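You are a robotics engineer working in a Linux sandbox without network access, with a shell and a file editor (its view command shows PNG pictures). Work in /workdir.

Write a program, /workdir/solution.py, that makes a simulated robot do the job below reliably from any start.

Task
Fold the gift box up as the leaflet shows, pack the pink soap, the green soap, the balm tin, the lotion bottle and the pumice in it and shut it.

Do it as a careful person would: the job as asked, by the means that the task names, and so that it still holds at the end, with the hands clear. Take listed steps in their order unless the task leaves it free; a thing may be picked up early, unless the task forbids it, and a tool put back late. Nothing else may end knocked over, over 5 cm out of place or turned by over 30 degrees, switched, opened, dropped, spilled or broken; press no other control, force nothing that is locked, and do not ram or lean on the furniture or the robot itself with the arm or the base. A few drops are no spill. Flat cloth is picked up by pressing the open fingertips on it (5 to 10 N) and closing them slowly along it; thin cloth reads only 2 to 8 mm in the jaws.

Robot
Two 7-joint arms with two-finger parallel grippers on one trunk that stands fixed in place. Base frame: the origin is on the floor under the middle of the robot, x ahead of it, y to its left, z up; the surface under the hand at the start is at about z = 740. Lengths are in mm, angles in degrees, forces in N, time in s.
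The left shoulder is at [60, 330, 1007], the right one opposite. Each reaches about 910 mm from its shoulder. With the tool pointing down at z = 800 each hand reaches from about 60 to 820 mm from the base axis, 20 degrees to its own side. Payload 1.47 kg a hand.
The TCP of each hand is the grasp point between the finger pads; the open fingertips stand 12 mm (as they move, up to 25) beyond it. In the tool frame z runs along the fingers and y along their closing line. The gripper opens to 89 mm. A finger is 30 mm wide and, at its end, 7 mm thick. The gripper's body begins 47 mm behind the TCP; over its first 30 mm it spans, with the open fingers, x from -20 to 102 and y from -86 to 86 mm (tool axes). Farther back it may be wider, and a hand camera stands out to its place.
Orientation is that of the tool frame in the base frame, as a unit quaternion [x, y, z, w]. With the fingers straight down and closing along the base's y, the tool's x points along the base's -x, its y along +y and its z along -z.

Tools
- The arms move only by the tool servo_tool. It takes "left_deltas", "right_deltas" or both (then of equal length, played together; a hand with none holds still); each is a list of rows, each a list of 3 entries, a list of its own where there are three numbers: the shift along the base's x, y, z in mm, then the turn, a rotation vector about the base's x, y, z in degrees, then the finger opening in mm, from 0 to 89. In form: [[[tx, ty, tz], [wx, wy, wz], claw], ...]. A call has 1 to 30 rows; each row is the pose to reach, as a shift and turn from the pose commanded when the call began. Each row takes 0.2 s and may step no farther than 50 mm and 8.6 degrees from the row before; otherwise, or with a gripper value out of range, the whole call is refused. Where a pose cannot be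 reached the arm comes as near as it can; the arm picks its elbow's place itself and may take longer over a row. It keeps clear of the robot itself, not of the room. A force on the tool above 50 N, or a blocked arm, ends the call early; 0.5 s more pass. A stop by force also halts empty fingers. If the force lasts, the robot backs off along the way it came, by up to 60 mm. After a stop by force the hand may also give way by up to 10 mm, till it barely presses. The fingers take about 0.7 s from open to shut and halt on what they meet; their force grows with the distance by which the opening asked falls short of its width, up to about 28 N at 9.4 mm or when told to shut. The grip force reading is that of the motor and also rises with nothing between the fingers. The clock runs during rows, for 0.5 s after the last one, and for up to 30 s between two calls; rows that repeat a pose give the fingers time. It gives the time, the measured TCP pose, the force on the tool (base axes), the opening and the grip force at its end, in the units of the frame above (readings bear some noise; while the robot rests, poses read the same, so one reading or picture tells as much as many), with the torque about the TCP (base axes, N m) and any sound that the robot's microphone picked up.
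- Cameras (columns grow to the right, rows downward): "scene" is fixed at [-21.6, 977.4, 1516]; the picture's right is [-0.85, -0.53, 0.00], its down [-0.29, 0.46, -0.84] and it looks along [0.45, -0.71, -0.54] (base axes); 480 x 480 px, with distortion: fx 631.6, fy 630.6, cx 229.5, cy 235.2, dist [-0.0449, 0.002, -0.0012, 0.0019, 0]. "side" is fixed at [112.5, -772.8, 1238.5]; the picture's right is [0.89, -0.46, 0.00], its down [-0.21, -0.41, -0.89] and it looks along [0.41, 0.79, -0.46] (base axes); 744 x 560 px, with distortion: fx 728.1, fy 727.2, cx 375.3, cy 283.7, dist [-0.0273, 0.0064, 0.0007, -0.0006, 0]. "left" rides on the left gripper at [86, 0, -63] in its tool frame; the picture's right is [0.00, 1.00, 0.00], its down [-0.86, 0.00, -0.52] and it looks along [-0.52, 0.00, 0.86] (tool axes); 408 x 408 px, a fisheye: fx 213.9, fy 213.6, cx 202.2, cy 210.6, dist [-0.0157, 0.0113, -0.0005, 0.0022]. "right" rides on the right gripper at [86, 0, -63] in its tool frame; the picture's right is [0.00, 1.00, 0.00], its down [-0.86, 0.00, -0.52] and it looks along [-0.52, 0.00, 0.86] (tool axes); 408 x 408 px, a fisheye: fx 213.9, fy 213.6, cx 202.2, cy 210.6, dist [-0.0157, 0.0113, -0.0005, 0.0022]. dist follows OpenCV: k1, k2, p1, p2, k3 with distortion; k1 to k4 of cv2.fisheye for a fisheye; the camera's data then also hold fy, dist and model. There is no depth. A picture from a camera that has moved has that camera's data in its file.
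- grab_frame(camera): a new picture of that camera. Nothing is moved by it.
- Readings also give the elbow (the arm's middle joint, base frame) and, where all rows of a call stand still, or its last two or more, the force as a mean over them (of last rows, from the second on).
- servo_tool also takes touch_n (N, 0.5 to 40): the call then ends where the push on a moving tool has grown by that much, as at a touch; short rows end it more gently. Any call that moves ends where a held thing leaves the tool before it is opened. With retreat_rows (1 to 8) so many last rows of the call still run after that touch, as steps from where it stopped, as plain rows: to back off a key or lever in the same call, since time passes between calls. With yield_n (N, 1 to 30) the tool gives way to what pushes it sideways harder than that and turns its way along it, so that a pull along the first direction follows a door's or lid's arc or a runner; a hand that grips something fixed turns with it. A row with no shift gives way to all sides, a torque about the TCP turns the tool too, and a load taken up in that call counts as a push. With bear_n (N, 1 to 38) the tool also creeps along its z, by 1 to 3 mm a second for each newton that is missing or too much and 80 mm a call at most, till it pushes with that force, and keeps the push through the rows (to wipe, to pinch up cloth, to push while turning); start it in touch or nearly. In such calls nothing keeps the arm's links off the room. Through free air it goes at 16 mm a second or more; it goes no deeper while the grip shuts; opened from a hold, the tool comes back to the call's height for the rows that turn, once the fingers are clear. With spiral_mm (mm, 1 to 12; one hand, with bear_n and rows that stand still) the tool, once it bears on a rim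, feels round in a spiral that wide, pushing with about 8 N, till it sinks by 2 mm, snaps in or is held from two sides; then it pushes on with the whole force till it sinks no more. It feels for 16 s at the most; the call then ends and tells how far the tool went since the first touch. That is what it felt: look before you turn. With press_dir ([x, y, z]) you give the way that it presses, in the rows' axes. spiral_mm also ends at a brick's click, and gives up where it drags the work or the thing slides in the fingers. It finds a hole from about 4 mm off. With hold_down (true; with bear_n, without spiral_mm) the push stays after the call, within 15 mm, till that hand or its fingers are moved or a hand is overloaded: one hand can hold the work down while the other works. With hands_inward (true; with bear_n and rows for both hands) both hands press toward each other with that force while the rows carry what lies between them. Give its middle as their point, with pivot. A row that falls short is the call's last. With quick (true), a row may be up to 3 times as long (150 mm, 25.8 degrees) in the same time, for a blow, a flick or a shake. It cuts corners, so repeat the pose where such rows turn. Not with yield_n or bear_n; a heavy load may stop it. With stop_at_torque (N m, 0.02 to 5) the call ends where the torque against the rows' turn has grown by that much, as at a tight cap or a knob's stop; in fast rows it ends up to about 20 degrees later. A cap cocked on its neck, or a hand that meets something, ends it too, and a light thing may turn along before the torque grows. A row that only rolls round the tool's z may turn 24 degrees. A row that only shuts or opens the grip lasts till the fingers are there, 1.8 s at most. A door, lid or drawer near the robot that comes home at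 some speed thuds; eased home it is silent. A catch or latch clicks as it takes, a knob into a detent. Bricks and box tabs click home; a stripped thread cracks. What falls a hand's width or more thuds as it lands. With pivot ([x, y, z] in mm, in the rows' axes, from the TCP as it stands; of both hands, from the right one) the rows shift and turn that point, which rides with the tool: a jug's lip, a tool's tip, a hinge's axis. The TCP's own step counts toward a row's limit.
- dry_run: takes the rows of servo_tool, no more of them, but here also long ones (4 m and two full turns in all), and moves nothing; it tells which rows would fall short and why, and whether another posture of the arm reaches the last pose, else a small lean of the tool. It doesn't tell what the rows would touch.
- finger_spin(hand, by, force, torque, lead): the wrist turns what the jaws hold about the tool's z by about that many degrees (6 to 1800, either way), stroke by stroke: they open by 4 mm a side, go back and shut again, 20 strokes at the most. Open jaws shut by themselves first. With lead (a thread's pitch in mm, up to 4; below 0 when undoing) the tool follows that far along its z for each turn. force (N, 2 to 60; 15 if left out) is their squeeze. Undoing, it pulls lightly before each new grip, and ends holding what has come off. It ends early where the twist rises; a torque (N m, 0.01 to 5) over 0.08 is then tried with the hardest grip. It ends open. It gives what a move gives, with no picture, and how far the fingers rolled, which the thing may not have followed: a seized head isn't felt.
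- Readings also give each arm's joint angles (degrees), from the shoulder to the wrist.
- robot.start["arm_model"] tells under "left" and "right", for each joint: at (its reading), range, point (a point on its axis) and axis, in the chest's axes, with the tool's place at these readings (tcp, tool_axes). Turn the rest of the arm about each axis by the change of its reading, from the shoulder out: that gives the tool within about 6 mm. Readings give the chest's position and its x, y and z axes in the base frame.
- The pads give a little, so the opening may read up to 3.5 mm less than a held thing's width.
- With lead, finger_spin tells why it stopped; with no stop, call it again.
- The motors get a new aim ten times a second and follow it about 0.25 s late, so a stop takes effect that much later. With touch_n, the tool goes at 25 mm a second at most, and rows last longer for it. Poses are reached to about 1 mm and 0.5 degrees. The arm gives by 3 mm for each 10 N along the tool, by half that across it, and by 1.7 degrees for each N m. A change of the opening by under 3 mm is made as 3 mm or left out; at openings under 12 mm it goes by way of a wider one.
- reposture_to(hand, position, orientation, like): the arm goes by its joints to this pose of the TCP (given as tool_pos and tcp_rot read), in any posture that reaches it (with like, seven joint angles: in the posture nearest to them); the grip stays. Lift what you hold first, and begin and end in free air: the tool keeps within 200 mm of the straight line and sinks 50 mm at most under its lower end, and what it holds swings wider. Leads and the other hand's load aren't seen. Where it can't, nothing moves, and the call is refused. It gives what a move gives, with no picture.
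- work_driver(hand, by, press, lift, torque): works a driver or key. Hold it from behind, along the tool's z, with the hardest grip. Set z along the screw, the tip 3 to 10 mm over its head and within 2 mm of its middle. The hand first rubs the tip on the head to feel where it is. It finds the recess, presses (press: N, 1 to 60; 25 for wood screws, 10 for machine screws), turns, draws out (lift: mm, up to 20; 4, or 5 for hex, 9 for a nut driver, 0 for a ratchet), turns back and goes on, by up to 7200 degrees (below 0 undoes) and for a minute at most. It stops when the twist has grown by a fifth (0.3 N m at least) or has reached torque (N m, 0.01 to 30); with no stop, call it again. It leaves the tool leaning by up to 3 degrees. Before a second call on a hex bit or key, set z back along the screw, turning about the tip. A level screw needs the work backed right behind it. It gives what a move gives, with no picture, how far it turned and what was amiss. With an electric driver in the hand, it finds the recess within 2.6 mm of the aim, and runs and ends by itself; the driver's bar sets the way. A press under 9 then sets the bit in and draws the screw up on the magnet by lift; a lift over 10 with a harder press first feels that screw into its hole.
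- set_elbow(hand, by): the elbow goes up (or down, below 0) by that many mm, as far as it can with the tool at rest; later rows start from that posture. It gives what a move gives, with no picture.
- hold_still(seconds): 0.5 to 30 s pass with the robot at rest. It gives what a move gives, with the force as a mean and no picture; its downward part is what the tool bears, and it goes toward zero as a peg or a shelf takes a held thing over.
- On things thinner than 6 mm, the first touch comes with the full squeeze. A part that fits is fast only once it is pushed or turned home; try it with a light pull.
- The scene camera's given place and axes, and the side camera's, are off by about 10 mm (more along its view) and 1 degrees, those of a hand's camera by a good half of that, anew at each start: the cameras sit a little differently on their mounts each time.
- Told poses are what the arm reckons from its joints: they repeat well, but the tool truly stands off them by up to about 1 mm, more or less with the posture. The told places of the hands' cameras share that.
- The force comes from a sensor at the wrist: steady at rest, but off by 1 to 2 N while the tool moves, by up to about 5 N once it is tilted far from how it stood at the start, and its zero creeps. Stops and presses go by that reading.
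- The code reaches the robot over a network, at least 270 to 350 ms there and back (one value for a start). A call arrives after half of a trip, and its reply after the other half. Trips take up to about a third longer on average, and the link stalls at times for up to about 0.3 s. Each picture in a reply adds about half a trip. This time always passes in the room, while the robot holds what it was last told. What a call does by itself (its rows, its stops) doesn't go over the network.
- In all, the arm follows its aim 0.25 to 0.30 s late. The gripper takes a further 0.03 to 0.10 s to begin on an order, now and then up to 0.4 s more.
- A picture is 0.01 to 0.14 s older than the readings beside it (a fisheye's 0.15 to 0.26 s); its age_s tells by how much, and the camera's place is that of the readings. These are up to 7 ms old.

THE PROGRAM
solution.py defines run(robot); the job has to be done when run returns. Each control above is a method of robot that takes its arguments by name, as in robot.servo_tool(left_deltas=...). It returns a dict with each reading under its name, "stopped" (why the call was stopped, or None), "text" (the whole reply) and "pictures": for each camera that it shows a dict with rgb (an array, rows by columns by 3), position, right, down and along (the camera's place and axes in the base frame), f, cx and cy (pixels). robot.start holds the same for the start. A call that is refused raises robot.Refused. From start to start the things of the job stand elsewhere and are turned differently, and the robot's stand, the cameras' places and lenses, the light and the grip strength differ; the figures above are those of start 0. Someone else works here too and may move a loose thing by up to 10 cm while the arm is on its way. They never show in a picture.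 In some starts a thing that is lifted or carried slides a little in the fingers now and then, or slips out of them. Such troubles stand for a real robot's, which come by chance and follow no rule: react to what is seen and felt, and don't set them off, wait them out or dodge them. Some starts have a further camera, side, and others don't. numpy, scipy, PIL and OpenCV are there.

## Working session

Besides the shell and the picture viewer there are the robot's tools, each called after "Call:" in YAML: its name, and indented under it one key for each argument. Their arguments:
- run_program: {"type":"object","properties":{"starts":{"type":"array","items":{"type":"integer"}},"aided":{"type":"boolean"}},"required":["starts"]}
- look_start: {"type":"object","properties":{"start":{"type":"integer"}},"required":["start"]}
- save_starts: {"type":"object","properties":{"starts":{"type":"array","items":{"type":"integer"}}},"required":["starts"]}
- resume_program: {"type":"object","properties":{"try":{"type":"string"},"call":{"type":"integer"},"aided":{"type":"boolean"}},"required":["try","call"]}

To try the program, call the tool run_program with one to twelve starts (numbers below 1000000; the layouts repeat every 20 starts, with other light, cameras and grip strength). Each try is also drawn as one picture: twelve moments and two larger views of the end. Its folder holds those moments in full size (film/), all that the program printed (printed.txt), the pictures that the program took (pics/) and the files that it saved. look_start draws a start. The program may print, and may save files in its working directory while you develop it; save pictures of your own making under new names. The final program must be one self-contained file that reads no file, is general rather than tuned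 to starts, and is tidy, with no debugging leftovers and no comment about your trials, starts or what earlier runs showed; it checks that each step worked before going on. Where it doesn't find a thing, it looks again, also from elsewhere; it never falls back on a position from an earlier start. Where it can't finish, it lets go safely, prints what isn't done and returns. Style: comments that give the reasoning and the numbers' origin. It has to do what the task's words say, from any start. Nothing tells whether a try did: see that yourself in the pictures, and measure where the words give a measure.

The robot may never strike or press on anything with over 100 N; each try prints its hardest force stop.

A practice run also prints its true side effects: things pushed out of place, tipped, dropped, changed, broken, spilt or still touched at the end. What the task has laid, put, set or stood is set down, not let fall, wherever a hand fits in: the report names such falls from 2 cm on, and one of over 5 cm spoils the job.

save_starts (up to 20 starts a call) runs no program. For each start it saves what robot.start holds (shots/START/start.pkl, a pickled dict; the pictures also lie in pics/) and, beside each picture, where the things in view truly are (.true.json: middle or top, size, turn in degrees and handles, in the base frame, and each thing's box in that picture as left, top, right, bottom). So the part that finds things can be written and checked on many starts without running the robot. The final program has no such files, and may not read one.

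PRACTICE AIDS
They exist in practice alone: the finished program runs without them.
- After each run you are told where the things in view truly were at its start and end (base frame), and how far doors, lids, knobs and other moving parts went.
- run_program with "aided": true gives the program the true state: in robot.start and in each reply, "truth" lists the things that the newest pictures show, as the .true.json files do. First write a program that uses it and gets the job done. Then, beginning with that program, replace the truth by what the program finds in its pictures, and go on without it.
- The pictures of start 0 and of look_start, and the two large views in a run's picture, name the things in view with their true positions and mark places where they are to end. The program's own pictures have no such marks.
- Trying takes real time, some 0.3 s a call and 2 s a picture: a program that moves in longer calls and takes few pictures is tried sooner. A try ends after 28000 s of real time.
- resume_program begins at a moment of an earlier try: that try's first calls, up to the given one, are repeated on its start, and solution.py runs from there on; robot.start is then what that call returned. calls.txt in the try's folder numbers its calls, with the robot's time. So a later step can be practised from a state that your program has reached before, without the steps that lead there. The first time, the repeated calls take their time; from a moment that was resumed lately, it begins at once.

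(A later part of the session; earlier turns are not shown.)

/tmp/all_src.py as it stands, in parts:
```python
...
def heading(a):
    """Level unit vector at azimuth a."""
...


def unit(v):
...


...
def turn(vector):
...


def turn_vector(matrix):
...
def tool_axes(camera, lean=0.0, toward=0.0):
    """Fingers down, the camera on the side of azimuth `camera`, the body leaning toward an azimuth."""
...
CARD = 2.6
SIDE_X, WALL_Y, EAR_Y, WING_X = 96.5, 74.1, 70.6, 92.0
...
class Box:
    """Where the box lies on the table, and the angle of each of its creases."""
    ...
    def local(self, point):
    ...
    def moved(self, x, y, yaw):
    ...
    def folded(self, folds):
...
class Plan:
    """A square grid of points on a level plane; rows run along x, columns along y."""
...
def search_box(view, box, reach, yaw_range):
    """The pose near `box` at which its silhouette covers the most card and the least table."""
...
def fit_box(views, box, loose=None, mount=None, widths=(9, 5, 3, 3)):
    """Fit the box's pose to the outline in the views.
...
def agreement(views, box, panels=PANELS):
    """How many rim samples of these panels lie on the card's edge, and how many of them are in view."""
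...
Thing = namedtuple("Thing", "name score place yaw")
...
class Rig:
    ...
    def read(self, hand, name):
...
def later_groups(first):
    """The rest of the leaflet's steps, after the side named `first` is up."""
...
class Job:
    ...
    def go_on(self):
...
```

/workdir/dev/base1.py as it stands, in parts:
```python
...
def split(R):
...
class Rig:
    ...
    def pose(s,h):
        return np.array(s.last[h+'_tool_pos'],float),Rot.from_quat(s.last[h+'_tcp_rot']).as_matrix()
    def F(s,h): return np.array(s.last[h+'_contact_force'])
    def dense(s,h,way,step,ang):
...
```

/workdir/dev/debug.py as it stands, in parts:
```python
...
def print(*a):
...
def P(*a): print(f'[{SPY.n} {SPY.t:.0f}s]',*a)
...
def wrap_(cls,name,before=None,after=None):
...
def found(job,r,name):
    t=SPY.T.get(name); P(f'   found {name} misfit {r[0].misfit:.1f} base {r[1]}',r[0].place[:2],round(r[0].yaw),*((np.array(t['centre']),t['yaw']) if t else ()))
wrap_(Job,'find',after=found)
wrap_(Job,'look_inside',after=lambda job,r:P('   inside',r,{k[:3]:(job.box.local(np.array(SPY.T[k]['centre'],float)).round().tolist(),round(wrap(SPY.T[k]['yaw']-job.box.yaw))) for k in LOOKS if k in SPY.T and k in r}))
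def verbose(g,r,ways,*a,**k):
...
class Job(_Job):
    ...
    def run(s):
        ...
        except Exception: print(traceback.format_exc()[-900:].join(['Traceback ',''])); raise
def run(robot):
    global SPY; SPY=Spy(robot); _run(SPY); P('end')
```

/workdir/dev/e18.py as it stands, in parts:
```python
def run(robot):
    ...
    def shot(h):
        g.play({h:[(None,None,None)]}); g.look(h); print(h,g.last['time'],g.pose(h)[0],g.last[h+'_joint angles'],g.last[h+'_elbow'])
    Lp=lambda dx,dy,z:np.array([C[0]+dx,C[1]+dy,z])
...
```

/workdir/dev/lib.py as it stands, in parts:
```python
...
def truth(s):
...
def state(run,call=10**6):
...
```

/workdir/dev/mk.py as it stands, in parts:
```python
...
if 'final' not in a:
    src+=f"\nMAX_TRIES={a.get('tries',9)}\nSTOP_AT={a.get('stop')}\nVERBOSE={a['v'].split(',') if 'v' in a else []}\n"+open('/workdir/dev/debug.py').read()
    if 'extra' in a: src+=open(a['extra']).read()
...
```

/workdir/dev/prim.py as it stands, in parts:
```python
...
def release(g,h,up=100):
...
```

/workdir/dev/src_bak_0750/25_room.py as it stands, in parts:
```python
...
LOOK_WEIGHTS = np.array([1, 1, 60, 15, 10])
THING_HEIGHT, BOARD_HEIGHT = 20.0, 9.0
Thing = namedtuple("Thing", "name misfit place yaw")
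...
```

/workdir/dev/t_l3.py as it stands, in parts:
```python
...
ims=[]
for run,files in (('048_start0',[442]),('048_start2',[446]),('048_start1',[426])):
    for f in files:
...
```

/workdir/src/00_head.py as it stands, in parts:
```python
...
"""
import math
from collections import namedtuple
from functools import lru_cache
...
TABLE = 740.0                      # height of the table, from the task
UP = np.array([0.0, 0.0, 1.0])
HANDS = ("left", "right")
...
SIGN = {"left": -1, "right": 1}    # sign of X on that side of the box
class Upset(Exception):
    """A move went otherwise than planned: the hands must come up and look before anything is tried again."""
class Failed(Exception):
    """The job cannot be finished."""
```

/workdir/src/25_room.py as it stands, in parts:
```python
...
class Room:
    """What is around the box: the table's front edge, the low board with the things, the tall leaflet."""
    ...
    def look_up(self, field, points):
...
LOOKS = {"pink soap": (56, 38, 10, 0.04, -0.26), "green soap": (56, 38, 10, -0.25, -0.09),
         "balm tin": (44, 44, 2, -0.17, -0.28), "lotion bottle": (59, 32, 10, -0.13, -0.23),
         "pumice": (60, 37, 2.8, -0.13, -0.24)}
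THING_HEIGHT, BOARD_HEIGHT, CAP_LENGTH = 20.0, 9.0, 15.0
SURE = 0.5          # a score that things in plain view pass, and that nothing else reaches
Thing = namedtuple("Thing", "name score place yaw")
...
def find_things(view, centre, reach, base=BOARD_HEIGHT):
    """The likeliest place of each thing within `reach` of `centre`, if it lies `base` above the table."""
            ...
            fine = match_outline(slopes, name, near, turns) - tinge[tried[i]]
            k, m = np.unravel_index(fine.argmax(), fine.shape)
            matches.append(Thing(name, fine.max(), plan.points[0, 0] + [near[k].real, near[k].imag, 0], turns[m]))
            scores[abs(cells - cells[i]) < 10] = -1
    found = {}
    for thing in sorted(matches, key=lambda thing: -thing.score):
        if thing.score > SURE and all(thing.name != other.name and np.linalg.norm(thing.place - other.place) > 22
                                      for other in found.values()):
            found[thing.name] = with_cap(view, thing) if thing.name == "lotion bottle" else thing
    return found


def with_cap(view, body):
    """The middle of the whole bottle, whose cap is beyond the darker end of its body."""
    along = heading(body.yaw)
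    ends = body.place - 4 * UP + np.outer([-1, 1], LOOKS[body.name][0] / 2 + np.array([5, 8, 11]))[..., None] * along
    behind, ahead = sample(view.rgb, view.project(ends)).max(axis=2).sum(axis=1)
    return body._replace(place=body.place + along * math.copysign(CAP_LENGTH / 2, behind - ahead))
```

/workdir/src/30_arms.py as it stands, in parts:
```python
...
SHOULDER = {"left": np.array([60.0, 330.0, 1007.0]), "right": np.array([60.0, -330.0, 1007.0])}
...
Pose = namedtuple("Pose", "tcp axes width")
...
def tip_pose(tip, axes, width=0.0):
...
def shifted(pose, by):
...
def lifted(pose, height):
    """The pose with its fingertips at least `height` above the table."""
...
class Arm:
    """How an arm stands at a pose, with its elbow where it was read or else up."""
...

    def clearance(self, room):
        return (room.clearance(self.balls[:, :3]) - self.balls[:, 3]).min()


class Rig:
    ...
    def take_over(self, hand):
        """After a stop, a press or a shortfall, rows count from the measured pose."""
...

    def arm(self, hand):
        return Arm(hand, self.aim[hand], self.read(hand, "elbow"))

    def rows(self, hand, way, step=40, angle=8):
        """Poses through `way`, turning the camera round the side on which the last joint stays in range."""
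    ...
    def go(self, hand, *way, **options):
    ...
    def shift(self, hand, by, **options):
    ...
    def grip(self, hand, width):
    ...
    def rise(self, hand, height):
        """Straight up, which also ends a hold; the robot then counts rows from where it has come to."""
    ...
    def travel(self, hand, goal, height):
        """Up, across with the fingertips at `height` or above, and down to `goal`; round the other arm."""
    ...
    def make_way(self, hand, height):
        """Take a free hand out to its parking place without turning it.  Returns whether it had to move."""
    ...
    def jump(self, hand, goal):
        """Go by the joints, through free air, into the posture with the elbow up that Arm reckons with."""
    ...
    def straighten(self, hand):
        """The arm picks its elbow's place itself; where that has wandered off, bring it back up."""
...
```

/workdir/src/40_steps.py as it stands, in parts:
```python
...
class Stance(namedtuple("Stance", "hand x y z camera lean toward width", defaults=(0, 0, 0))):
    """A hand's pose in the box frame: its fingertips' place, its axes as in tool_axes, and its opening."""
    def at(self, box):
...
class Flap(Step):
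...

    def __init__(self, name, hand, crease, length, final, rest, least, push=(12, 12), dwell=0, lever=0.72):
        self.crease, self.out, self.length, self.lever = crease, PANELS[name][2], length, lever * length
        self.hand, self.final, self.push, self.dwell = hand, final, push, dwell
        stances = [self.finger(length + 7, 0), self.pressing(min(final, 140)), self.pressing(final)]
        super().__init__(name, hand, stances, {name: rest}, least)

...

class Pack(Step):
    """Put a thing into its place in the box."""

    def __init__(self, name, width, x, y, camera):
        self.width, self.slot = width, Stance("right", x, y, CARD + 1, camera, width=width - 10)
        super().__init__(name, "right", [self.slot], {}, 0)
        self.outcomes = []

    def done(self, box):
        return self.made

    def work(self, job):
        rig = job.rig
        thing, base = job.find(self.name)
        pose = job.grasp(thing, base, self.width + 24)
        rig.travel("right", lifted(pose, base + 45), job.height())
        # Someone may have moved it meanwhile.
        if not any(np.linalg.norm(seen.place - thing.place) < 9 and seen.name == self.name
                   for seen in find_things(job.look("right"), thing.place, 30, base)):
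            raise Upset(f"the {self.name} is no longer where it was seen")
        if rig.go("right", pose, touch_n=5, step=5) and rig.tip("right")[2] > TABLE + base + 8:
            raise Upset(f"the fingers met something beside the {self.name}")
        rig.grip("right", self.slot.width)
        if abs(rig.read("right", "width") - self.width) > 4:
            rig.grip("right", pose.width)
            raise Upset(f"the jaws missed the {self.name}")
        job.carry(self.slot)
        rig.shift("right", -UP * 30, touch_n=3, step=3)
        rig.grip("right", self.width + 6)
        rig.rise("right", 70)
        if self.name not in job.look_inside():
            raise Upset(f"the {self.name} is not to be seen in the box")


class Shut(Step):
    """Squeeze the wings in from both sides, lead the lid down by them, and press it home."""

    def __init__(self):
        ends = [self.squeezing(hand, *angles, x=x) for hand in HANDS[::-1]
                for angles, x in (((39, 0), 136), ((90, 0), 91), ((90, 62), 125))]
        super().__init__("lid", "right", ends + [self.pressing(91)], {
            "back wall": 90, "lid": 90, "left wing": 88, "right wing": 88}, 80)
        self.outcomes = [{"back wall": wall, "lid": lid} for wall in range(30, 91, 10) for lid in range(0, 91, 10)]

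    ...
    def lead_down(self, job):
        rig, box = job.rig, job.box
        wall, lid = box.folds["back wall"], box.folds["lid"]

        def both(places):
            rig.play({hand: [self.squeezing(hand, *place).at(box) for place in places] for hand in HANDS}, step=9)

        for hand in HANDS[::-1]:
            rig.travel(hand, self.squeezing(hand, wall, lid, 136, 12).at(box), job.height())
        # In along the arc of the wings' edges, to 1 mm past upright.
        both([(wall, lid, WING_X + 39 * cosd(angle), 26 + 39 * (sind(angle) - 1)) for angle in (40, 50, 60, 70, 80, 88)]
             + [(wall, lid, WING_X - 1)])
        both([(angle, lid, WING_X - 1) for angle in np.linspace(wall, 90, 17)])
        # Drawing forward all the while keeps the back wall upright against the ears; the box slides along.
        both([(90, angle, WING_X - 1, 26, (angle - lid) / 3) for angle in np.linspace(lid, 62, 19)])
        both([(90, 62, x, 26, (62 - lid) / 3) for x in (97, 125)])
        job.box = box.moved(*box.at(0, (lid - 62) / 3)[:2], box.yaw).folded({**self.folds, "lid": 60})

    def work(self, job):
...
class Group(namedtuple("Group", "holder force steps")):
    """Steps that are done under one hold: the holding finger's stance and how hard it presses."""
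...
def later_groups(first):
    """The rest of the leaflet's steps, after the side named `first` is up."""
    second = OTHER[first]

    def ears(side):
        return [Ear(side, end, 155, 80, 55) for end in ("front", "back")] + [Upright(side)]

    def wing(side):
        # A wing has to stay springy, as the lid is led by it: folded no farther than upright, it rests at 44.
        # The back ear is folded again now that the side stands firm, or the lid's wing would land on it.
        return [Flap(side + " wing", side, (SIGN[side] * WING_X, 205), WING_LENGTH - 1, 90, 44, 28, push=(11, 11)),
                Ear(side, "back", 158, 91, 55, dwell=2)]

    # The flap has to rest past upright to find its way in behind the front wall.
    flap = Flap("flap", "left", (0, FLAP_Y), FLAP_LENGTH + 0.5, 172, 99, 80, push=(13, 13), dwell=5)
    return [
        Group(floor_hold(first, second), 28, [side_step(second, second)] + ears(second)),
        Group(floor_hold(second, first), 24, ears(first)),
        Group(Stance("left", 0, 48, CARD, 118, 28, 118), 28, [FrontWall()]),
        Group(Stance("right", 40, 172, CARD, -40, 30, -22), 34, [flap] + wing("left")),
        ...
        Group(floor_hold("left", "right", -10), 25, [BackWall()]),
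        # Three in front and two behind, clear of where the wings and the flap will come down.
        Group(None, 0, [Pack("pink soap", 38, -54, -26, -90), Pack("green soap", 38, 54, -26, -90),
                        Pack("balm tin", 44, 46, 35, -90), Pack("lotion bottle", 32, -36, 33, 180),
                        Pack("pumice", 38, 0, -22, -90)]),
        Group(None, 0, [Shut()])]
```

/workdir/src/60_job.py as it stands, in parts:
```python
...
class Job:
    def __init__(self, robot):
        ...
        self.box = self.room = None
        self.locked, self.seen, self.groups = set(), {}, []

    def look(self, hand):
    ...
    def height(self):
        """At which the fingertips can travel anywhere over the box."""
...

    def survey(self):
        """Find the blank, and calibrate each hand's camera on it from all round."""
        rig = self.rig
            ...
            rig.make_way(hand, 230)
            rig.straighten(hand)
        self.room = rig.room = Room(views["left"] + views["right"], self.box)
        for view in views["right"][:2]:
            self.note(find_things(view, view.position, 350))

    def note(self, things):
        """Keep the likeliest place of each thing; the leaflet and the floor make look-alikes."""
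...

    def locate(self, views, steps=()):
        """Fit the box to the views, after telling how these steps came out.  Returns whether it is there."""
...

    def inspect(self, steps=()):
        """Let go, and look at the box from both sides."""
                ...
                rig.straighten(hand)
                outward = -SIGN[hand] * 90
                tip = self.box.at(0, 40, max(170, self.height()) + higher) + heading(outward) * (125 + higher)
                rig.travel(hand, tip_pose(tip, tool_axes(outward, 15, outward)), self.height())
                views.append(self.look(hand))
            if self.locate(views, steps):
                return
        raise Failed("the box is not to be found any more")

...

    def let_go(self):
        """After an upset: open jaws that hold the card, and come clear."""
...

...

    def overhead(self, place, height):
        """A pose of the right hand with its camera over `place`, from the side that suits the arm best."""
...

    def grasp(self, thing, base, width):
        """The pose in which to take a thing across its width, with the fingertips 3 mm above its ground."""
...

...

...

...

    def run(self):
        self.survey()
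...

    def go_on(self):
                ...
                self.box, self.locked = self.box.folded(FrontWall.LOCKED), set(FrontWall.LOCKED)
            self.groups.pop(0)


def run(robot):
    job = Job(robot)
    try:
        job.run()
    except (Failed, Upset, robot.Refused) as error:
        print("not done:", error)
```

View /workdir/m.png

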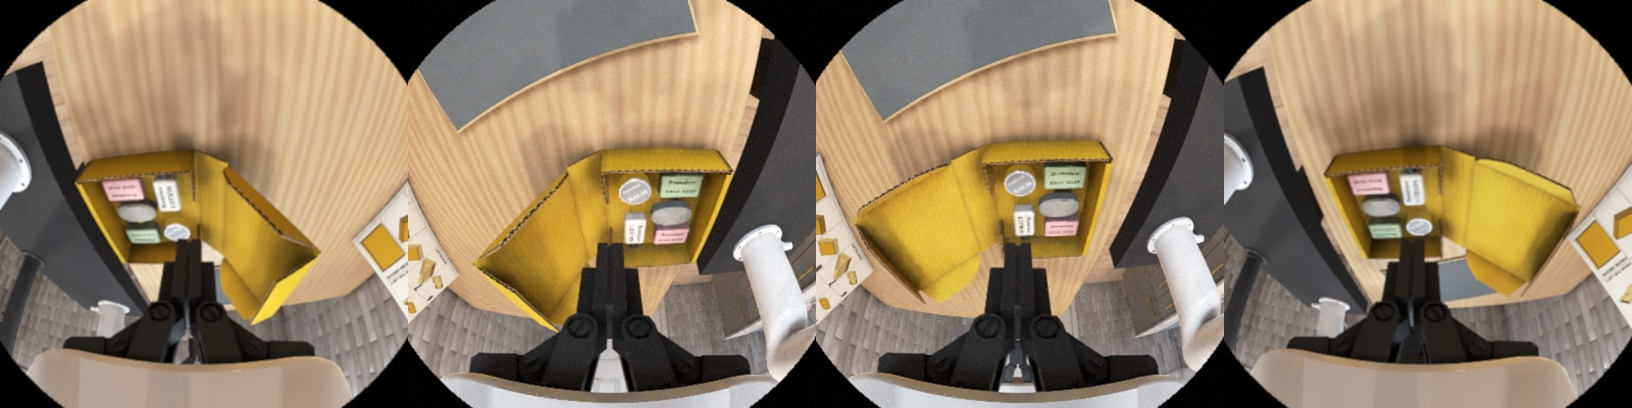

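```bash
cd /workdir; for s in 0 1 2 3; do echo == $s; python3 - <<E
import re
L=open('runs/048_start$s/log.txt').read().split('\n')
for i,l in enumerate(L):
    m=re.search(r'step (\w+ side|flap|\w+ wing|front wall) (\w+)',l)
    if m and 'touch_n' in L[i+2]:
        ab={'flap':'fl','left side':'ls','right side':'rs','left wing':'lw','right wing':'rw','front wall':'iw'}[m[1]]
        o=[]
        for x in L[i+2:i+10]:
            t=re.search(r'tip \[(.*?)\] F \[(.*?)\]',x)
            if not t: break
            a=re.search(r' '+ab+r'=(-?\d+)',x); F=[float(v) for v in t[2].split()]
            o.append(f"z{float(t[1].split()[2]):.1f} F{max(abs(F[0]),abs(F[1])):.0f}/{F[2]:.0f} a{a[1] if a else 0}")
        if len(o)>4: print(f'{m[1]:10}',' | '.join(o))
E
done
```

```text
== 0
left side  z0.9 F0/0 a0 | z0.8 F12/8 a0 | z0.8 F16/9 a0 | z1.4 F10/0 a0 | z5.8 F12/-1 a6 | z11.8 F12/-2 a13 | z22.1 F13/1 a26 | z33.7 F13/6 a43
right side z0.3 F1/0 a0 | z0.1 F5/2 a0 | z0.2 F9/2 a0 | z0.2 F11/2 a0 | z0.3 F12/2 a0 | z2.3 F13/-1 a2 | z6.4 F13/-1 a7 | z13.0 F13/-2 a15
flap       z0.6 F0/1 a0 | z1.4 F8/-0 a1 | z3.1 F12/-0 a3 | z4.8 F11/-1 a6 | z8.9 F12/-2 a12 | z14.5 F12/-1 a20 | z23.3 F10/1 a34 | z32.6 F7/2 a51
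left wing  z0.8 F0/-0 a0 | z0.8 F7/1 a0 | z0.9 F9/1 a0 | z0.9 F10/2 a0 | z2.0 F10/-1 a2 | z5.8 F10/-2 a7 | z10.8 F11/-2 a14 | z18.9 F11/0 a27
right wing z0.1 F1/0 a0 | z-0.1 F9/5 a0 | z0.0 F13/7 a0 | z0.1 F11/2 a0 | z2.1 F10/-1 a3 | z7.7 F11/-2 a11 | z15.0 F13/-1 a22 | z26.4 F12/4 a41
== 1
left side  z0.8 F0/0 a0 | z0.9 F14/4 a0 | z2.7 F10/-1 a2 | z7.1 F12/-1 a7 | z13.1 F12/-1 a14 | z23.5 F12/1 a28 | z34.5 F9/3 a44 | z43.9 F7/6 a61
right side z0.5 F0/0 a0 | z0.4 F8/4 a0 | z0.5 F12/6 a0 | z0.5 F14/6 a0 | z0.6 F12/0 a0 | z5.5 F11/-1 a6 | z12.0 F11/-2 a14 | z22.2 F12/1 a27
flap       z0.6 F1/1 a0 | z1.8 F8/0 a2 | z3.3 F11/-0 a4 | z3.3 F12/0 a4 | z5.3 F12/-1 a6 | z9.3 F11/-2 a12 | z14.8 F12/-0 a21 | z24.3 F10/2 a36
left wing  z0.9 F0/0 a0 | z0.7 F8/2 a0 | z0.7 F10/1 a0 | z2.3 F10/-1 a2 | z6.3 F10/-1 a8 | z10.2 F11/-2 a14 | z19.8 F12/1 a28 | z28.7 F10/3 a44
right wing z0.4 F0/0 a0 | z0.4 F9/5 a0 | z0.4 F12/6 a0 | z0.6 F10/1 a0 | z3.0 F9/-1 a4 | z7.2 F10/-2 a10 | z15.4 F12/-0 a23 | z27.7 F11/4 a43
== 2
left side  z0.9 F0/0 a0 | z0.9 F6/1 a0 | z1.4 F10/0 a0 | z3.8 F11/-1 a3 | z9.1 F11/-1 a10 | z15.9 F12/-1 a18 | z26.0 F11/1 a31 | z36.8 F9/4 a48
right side z1.4 F0/-1 a0 | z0.9 F6/4 a0 | z1.0 F11/5 a0 | z1.4 F13/6 a0 | z1.4 F14/6 a0 | z1.5 F12/-0 a0 | z5.8 F12/-2 a5 | z11.4 F12/-2 a12
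flap       z1.1 F0/1 a0 | z2.8 F8/-0 a2 | z3.0 F11/-1 a3 | z5.3 F11/-2 a6 | z9.0 F11/-2 a12 | z15.1 F11/-1 a20 | z20.5 F1/-0 a8
flap       z1.0 F0/1 a8 | z2.2 F7/-0 a10 | z3.7 F9/0 a12 | z4.9 F12/0 a14 | z7.0 F10/0 a17 | z10.5 F11/0 a22 | z16.0 F10/0 a31 | z23.2 F7/1 a44
left wing  z1.3 F1/-0 a0 | z0.9 F7/2 a0 | z1.0 F9/2 a0 | z1.0 F11/3 a0 | z2.6 F10/-1 a2 | z5.8 F10/-2 a7 | z10.2 F11/-3 a13 | z18.6 F12/-0 a26
right wing z1.3 F1/-1 a0 | z1.2 F9/4 a0 | z1.2 F12/5 a0 | z1.3 F14/6 a0 | z1.4 F11/0 a0 | z3.5 F11/-2 a4 | z7.9 F12/-2 a10 | z17.3 F13/-0 a24
== 3
left side  z0.7 F0/0 a0 | z0.7 F9/5 a0 | z0.7 F14/6 a0 | z1.3 F12/-0 a0 | z5.8 F12/-1 a6 | z12.9 F11/-2 a15 | z22.7 F14/3 a27 | z34.1 F11/4 a44
right side z0.8 F0/0 a0 | z0.8 F8/6 a0 | z0.9 F14/9 a0 | z1.0 F15/9 a0 | z1.1 F12/3 a0 | z4.6 F10/-0 a4 | z10.3 F11/-2 a11 | z20.9 F14/1 a24
flap       z0.9 F0/0 a0 | z1.7 F6/0 a1 | z3.3 F12/-0 a4 | z5.2 F10/-1 a6 | z9.5 F11/-2 a12 | z15.3 F10/-0 a21 | z23.9 F10/2 a35 | z33.0 F8/4 a52
left wing  z0.7 F0/0 a0 | z0.7 F7/2 a0 | z0.7 F11/1 a0 | z2.5 F11/-0 a3 | z6.7 F11/-2 a9 | z11.0 F12/-2 a15 | z19.3 F12/0 a28 | z29.2 F10/4 a45
right wing z1.0 F0/0 a0 | z1.1 F10/5 a0 | z1.2 F13/7 a0 | z1.2 F10/1 a0 | z2.9 F10/-1 a3 | z8.1 F11/-1 a11 | z15.6 F11/-1 a22 | z27.8 F12/5 a42
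```

```bash
cd /workdir; python3 - <<'E'
import re
def sub(f,a,b):
    s=open(f).read(); assert s.count(a)==1,(f,a[:60],s.count(a)); open(f,'w').write(s.replace(a,b))
def between(f,a,b,new):
    s=open(f).read(); i=s.index(a); j=s.index(b,i) if b else len(s); open(f,'w').write(s[:i]+new+s[j:])
R,S,J='src/25_room.py','src/40_steps.py','src/60_job.py'
between(R,'def with_cap',None,'')
sub(R,'found[thing.name] = with_cap(view, thing) if thing.name == "lotion bottle" else thing','found[thing.name] = thing')
sub(R,'THING_HEIGHT, BOARD_HEIGHT, CAP_LENGTH = 20.0, 9.0, 15.0','THING_HEIGHT, BOARD_HEIGHT = 20.0, 9.0')
sub(R,'SURE = 0.5          # a score that things in plain view pass, and that nothing else reaches','SURE = 0.6          # things in plain view score over 0.7, the leaflet\'s drawings and the like under 0.55')

sub(S,'push=(12, 12), dwell=0','push=(12, 16), dwell=0')
sub(S,'push=(11, 11))','push=(11, 15))')
sub(S,'push=(13, 13), dwell=5','push=(13, 18), dwell=5')
between(S,'class Pack(Step):','class Shut(Step):','''class Pack(Step):
    """Put the things into the box."""

    # Three in front and two behind, clear of where the wings and the flap will come down.  Each row fills from
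    # its far end, so that a thing which slips out on its way in lands on the bare floor.
    SLOTS = {name: Stance("right", x, y, CARD + 1, camera) for name, x, y, camera in (
        ("pink soap", -55, -26, -90), ("green soap", 0, -26, -90), ("balm tin", -48, 35, -90),
        ("lotion bottle", 34, 35, 180), ("pumice", 55, -24, -90))}
    OVER_WALL = 72.0        # the walls are 51 high, and a thing may slide down in the jaws

    def __init__(self):
        super().__init__("packing", "right", list(self.SLOTS.values()), {}, 0)
        self.outcomes = []

    def done(self, box):
        return self.made

    def work(self, job):
        tries = dict.fromkeys(self.SLOTS, 0)
        while True:
            inside = job.look_inside()
            # One that has come to lie elsewhere in the box is set right, unless that has failed already.
            missing = [name for name, slot in self.SLOTS.items() if name not in inside
                       or tries[name] < 3 and np.linalg.norm(inside[name][:2] - slot[1:3]) > 15]
            if not missing:
                return
            name = missing[0]
            tries[name] += 1
            if tries[name] > 7:
                raise Failed(f"the {name} could not be put into the box")
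            try:
                self.put(job, name, self.take(job, name), stack=tries[name] > 3)
            except Upset as upset:
                print("trying again:", upset)
                job.let_go()

    @staticmethod
    def take(job, name):
        """Returns the pose in which the thing was taken."""
        rig, width = job.rig, LOOKS[name][1]
        thing, base, others = job.find(name)
        pose = job.grasp(thing, base, others)
        rig.travel("right", lifted(pose, max(base + 45, 54)), job.height())
        close = find_things(job.look("right"), thing.place, 40, base).get(name)
        if not close or np.linalg.norm(close.place - thing.place) > 9:
            raise Upset(f"the {name} is no longer where it was seen")
        if rig.go("right", pose, touch_n=5, step=5) and rig.tip("right")[2] > TABLE + base + 12:
            raise Upset(f"the fingers met something beside the {name}")
        rig.grip("right", width - 10)                # which gives the full squeeze
        if abs(rig.read("right", "width") - width) > 4:
            rig.grip("right", pose.width)
            raise Upset(f"the jaws missed the {name}")
        job.load = name
        return rig.aim["right"]

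    def put(self, job, name, taken, stack):
        rig, box = job.rig, job.box
        slot = self.SLOTS[name]._replace(width=taken.width)
        way = [lifted(slot.at(box), self.OVER_WALL)]
        if (abs(box.local(taken.tcp)[:2]) > [SIDE_X, WALL_Y]).any():
            # Low, so that it falls little should it slip out: to beside the box first, then over the wall.
            beside, low = slot._replace(x=SIDE_X + 75).at(box), BOARD_HEIGHT + THING_HEIGHT + 16
            way = [lifted(taken, low), lifted(beside, low), lifted(beside, self.OVER_WALL)] + way
        else:
            way = [lifted(taken, self.OVER_WALL)] + way
        if min(Arm("right", pose).distance(box.place()) for pose in rig.rows("right", way[:2])) < 3:
            way = [lifted(taken, job.height()), lifted(way[-1], job.height()), way[-1]]
        rig.go("right", way[0], step=15)
        rig.go("right", *way[1:], step=25)
        rig.go("right", shifted(slot.at(box), -3 * UP), touch_n=3, step=3)
        # Had it slid in the jaws, it may have come down on a wall or on another thing; there is room for the latter.
        if rig.tip("right")[2] > TABLE + (28 if stack else 17) and rig.holds("right"):
            rig.go("right", *way[::-1], lifted(taken, taken.tcp[2] - TABLE), step=25)
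            raise Upset(f"the {name} did not go down into its place")
        job.release()


''')
sub(S,'''        Group(None, 0, [Pack("pink soap", 38, -54, -26, -90), Pack("green soap", 38, 54, -26, -90),
                        Pack("balm tin", 44, 46, 35, -90), Pack("lotion bottle", 32, -36, 33, 180),
                        Pack("pumice", 38, 0, -22, -90)]),
''','''        Group(None, 0, [Pack()]),
''')
sub(S,"        # Three in front and two behind, clear of where the wings and the flap will come down.\n","")
sub(S,'''        both([(angle, lid, WING_X - 1) for angle in np.linspace(wall, 90, 17)])
        # Drawing forward all the while keeps the back wall upright against the ears; the box slides along.
        both([(90, angle, WING_X - 1, 26, (angle - lid) / 3) for angle in np.linspace(lid, 62, 19)])
        both([(90, 62, x, 26, (62 - lid) / 3) for x in (97, 125)])
        job.box = box.moved(*box.at(0, (lid - 62) / 3)[:2], box.yaw).folded({**self.folds, "lid": 60})
''','''        # The lid's crease is bent along with the wall's: with a straight lid, the wall's spring would drag the box.
        bent = max(lid, 34)
        both([(*angles, WING_X - 1) for angles in np.linspace((wall, lid), (90, bent), 22)])
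        # Drawing forward all the while keeps the wall upright, so that the wings clear the ears; the box slides along.
        draw = 20
        both([(90, angle, WING_X - 1, 26, draw * share ** 0.5)
              for angle, share in np.linspace((bent, 0), (62, 1), 14)])
        both([(90, 62, x, 26, draw) for x in (97, 125)])
        job.box = box.moved(*box.at(0, -draw)[:2], box.yaw).folded({**self.folds, "lid": 60})
''')
sub(S,'''for angles, x in (((39, 0), 136), ((90, 0), 91), ((90, 62), 125))]''','''for angles, x in (((39, 0), 136), ((70, 20), 91), ((90, 62), 125))]''')

A='src/30_arms.py'
sub(A,'''    def clearance(self, room):
''','''    def distance(self, points):
        return (np.linalg.norm(self.balls[:, None, :3] - points, axis=2) - self.balls[:, 3:]).min()

    def clearance(self, room):
''')
sub(A,'''    def arm(self, hand):
''','''    def holds(self, hand):
        """Whether something keeps the jaws wider than they were told."""
        return self.read(hand, "width") > self.aim[hand].width + 1.2

    def arm(self, hand):
''')

sub(J,'''        self.locked, self.seen, self.groups = set(), {}, []
''','''        self.locked = set()          # creases that cannot move any more
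        self.seen = {}               # where each thing was last seen
        self.load = None             # the thing in the right hand
        self.groups = []             # what is left to do
''')
between(J,'    def survey(self):','    def locate(self','''    def calibrate(self, hand):
        """Find the flat blank, and fit the mount of this hand's camera to views of it from all round."""
        # From the blank's middle: x, y and the camera's side.  The right hand's second view takes in the things.
        places = {"left": [(-70, 0, 180), (-40, 110, 90), (40, 30, 0), (-20, 330, 90)],
                  "right": [(-40, -130, -90), (-30, -400, -90), (70, -160, 0), (-90, -110, 170)]}[hand]
        for aside in (0, 120, -120):
            views, self.mounts[hand][:] = [], 0
            for x, y, camera in places:
                pose = Pose(self.box.at(0, 60, 270) + [x, y + (0 if views else aside), 0], tool_axes(camera), 89)
                while Arm(hand, pose).spare < 15:
                    pose = shifted(pose, 10 * unit(SHOULDER[hand] + [300, 0, 0] - pose.tcp))
                self.rig.travel(hand, pose, 200)
                views.append(self.look(hand))
                if len(views) == 1:
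                    self.box = fit_box(views, search_box(views[0], self.box, 250, 180))
            self.box = fit_box(views, self.box, mount=self.mounts[hand], widths=(12, 8, 5, 3, 3))
            # Had someone moved the blank between two of the pictures, they would not agree.
            counts = np.array([agreement([view], self.box) for view in views])
            if (counts[:, 0] >= 0.6 * counts[:, 1]).all() and counts[:, 0].sum() > 200:
                self.rig.make_way(hand, 230)
                self.rig.straighten(hand)
                return views
        raise Failed("the flat box was not found")

    def survey(self):
        self.rig.jump("right", Pose(np.array([400.0, -330, 1020]), tool_axes(-90), 89))
        self.box = Box(450, 170, -70)                # the middle of the search, where both hands reach well
        left, right = self.calibrate("left"), self.calibrate("right")
        self.room = self.rig.room = Room(left + right, self.box)
        for view in right[:2]:
            self.note(find_things(view, view.position, 350))

    def note(self, things):
        self.seen.update({name: thing.place for name, thing in things.items()
                          if thing.place[0] > self.room.edge and self.room.look_up(self.room.tall, thing.place) > 0})

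''')
between(J,'    def let_go(self):','    def overhead(self','''    def release(self):
        """Open the jaws just enough to clear the thing, and come up."""
        self.rig.grip("right", LOOKS[self.load][1] + 6)
        self.load = None
        self.rig.rise("right", 70)

    def let_go(self):
        """After an upset: set down what the hand still carries, and open jaws that hold the card."""
        rig = self.rig
        for hand in HANDS:
            rig.take_over(hand)
        if self.load:
            self.seen[self.load] = rig.tip("right")
            if rig.holds("right"):
                rig.shift("right", UP * (TABLE - rig.tip("right")[2]), touch_n=3, step=3)
            self.release()
        for hand in HANDS:
            if rig.holds(hand):
                rig.grip(hand, 34)

    def ground(self, place):
        """The height of what a thing at this place lies on."""
        return BOARD_HEIGHT if self.room.look_up(self.room.low, place) < 0 else CARD / 2

    def find(self, name):
        """Look for a thing from right above: where it was last seen, else wherever the right hand can see.

        Returns the thing, the height of its ground and the places of the others near it.
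        """
        rig, edge = self.rig, self.room.edge
        for spot in [None, (edge + 230, -200), self.box.at(100, 0)[:2], (edge + 130, -400), (edge + 350, -330)]:
            if spot is not None:
                rig.travel("right", self.overhead(np.array([*spot, TABLE]), 260), self.height())
                view = self.look("right")
                self.note(find_things(view, view.position, 350))
            for _ in range(2):
                if name not in self.seen:
                    break
                place = self.seen.pop(name)
                rig.travel("right", self.overhead(place, self.height()), self.height())
                things = find_things(self.look("right"), place, 170, self.ground(place))
                self.note(things)
                thing = things.pop(name, None)
                if thing and np.linalg.norm(thing.place[:2] - place[:2]) < 35:
                    return thing, self.ground(thing.place), [other.place for other in things.values()]
        raise Failed(f"the {name} was not found")

''')
between(J,'    def grasp(self','    def run(self)','''    def grasp(self, thing, base, others):
        """The pose in which to take a thing across its width, with the fingertips 3 mm above its ground."""
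        length, width = LOOKS[thing.name][:2]
        cameras = range(0, 360, 15) if length == width else (thing.yaw, thing.yaw + 180)
        card = self.box.place()
        card = card[card[:, 2] > TABLE + 10]

        def merit(pose):
            arm = Arm("right", pose)
            fingers = [pose.tcp[:2] + way * (pose.width / 2 + 4) * pose.axes[:2, 1] for way in (-1, 1)]
            beside = min((np.linalg.norm(finger - other[:2]) - 28 for finger in fingers for other in others), default=20)
            room = min(10, arm.spare, 2 * (160 - abs(arm.roll)), beside, arm.distance(card) + 12)
            return room - abs(arm.roll - 60) / 50 + pose.width / 10

        tip = np.array([*thing.place[:2], TABLE + base + 3])
        return max((tip_pose(tip, tool_axes(camera), width + play) for camera in cameras for play in (24, 16, 8)), key=merit)

    def look_inside(self):
        """The things that lie in the box, with their places in its frame."""
        for _ in range(2):
            self.rig.travel("right", Stance("right", 20, 30, 140, -90, 8, -45, 89).at(self.box), 140)
            view, before = self.look("right"), self.box
            if not self.locate([view]) or np.linalg.norm(self.box.centre - before.centre) > 8:
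                self.box = before
                self.inspect()
            else:
                break
        things = find_things(view, self.box.centre, 130, CARD)
        self.note(things)
        places = {name: self.box.local(thing.place) for name, thing in things.items()}
        return {name: place for name, place in places.items() if (abs(place[:2]) < [SIDE_X - 15, WALL_Y - 15]).all()}

''')
between(J,'def run(robot):',None,'''def run(robot):
    job = Job(robot)
    try:
        job.run()
    except (Failed, Upset, robot.Refused) as error:
        job.give_up(error)
''')
sub(J,'''            self.groups.pop(0)
''','''            self.groups.pop(0)

    def give_up(self, reason):
        left = dict.fromkeys(step.name for group in self.groups for step in group.steps if not step.done(self.box))
        print(f"not done: {', '.join(left) or 'folding, packing and shutting the box'} ({reason})")
        for move in (self.let_go, lambda: self.rig.rise("right", 200), lambda: self.rig.rise("left", 200)):
            with contextlib.suppress(Upset, self.robot.Refused):
                move()
''')
sub('src/00_head.py','import math\n','import contextlib\nimport math\n')
sub(J,'''                rig.straighten(hand)
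                outward = -SIGN[hand] * 90
                tip = self.box.at(0, 40, max(170, self.height()) + higher) + heading(outward) * (125 + higher)
                rig.travel(hand, tip_pose(tip, tool_axes(outward, 15, outward)), self.height())
                views.append(self.look(hand))
''','''                outward = -SIGN[hand] * 90
                tip = self.box.at(0, 40, max(170, self.height()) + higher) + heading(outward) * (125 + higher)
                with contextlib.suppress(Upset):         # a view from short of the place will do
                    rig.straighten(hand)
                    rig.travel(hand, tip_pose(tip, tool_axes(outward, 15, outward)), self.height())
                views.append(self.look(hand))
''')
D='dev/debug.py'
sub(D,"misfit {r[0].misfit:.1f}","score {r[0].score:.2f}")
sub(D,"P('   inside',r,","P('   inside',{k[:3]:v[:2].round().tolist() for k,v in r.items()},")
sub(D,"wrap_(Job,'find',after=found)","wrap_(Job,'find',after=found)\nwrap_(Job,'look_inside',before=dump)")
E
python3 dev/mk.py resume=runs/048_start3/state_383.pkl v=all tries=3; python3 - <<'E'
exec(open('/workdir/dev/lib.py').read())
print(state('048_start3',383)['left'],state('048_start3',383)['n'], state('048_start3',478)['left'])
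E
```

```text
1639 lines
2 383 1
```

```bash
cd /workdir; cat > dev/t_mock.py <<'E'
exec(open('/workdir/dev/lib.py').read())
class Mock:
    class Refused(Exception): pass
    def __init__(s,aim):
        s.p={h:Pose(*p) for h,p in aim.items()}; s.n=0; s.held=None; s.start=s.out()
    def out(s,stop=None):
        o=dict(text='',stopped=stop,time=0)
        for h,p in s.p.items():
            a=Arm(h,p); w=p.width
            if h=='right' and s.held: w=max(w,LOOKS[s.held][1])
            o.update({h+'_tool_pos':p.tcp,h+'_tcp_rot':Rotation.from_matrix(p.axes).as_quat(),h+'_width':w,h+'_contact_force':np.zeros(3),h+'_elbow':a.elbow,h+'_joint angles':[0]*6+[-SIGN[h]*a.roll]})
        return o
    def servo_tool(s,**k):
        s.n+=1
        for h in HANDS:
            if h+'_deltas' in k:
                R=k[h+'_deltas']; prev=(np.zeros(3),np.eye(3))
                for t,w,c in R:
                    assert np.linalg.norm(t-prev[0])<=50 and np.linalg.norm(turn_vector(turn(w)@prev[1].T))<=8.6; prev=(np.array(t),turn(w))
                p=s.p[h]; s.p[h]=Pose(p.tcp+t,turn(w)@p.axes,c)
                if h=='right':
                    for n,th in W.items():
                        if np.linalg.norm(th.place[:2]-p.tcp[:2])<5 and c<LOOKS[n][1] and p.tcp[2]<790: s.held=n
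                    if s.held: W[s.held]=W[s.held]._replace(place=np.array([*s.p[h].tcp[:2],768]))
                    if s.held and c>LOOKS[s.held][1]: s.held=None
        return s.out()
    def hold_still(s,**k): return s.out()
    def reposture_to(s,hand,position,orientation,like): s.p[hand]=Pose(np.array(position),Rotation.from_quat(orientation).as_matrix(),s.p[hand].width); return s.out()
for run,call in (('048_start3',383),('048_start0',385)):
    st=state(run,call); T=truth(int(run[-1])); W={k:Thing(k,1,np.array(T[k]['centre']),T[k]['yaw']) for k in LOOKS}
    find_things=lambda v,c,r,b=0:{k:t for k,t in W.items() if np.linalg.norm(t.place[:2]-c[:2])<r}
    m=Mock(st['aim']); s=Job(m); s.box,s.locked,s.seen=Box(*st['box']),st['locked'],st['seen']
    r=s.room=s.rig.room=Room.__new__(Room); r.plan=Plan((480,100),620,3.0); r.edge,r.low,r.tall=st['room'][0],st['room'][1].astype(float),st['room'][2].astype(float)
    s.groups=later_groups(st['first'])[-2:]; s.look=lambda h:None; s.locate=lambda *a:True
    try: s.go_on()
    except Failed as e: s.give_up(e)
    print(m.n,{k:s.box.local(t.place).round().tolist() for k,t in W.items()}); s.give_up('x')
E
timeout 500 python3 dev/t_mock.py; python3 dev/mk.py v=all tries=3
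```

```text
83 {'pink soap': [-55.0, -6.0, 28.0], 'green soap': [-0.0, -6.0, 28.0], 'balm tin': [-48.0, 55.0, 28.0], 'lotion bottle': [34.0, 55.0, 28.0], 'pumice': [55.0, -4.0, 28.0]}
not done: folding, packing and shutting the box (x)
84 {'pink soap': [-55.0, -6.0, 28.0], 'green soap': [-0.0, -6.0, 28.0], 'balm tin': [-48.0, 55.0, 28.0], 'lotion bottle': [34.0, 55.0, 28.0], 'pumice': [55.0, -4.0, 28.0]}
not done: folding, packing and shutting the box (x)
1639 lines
```

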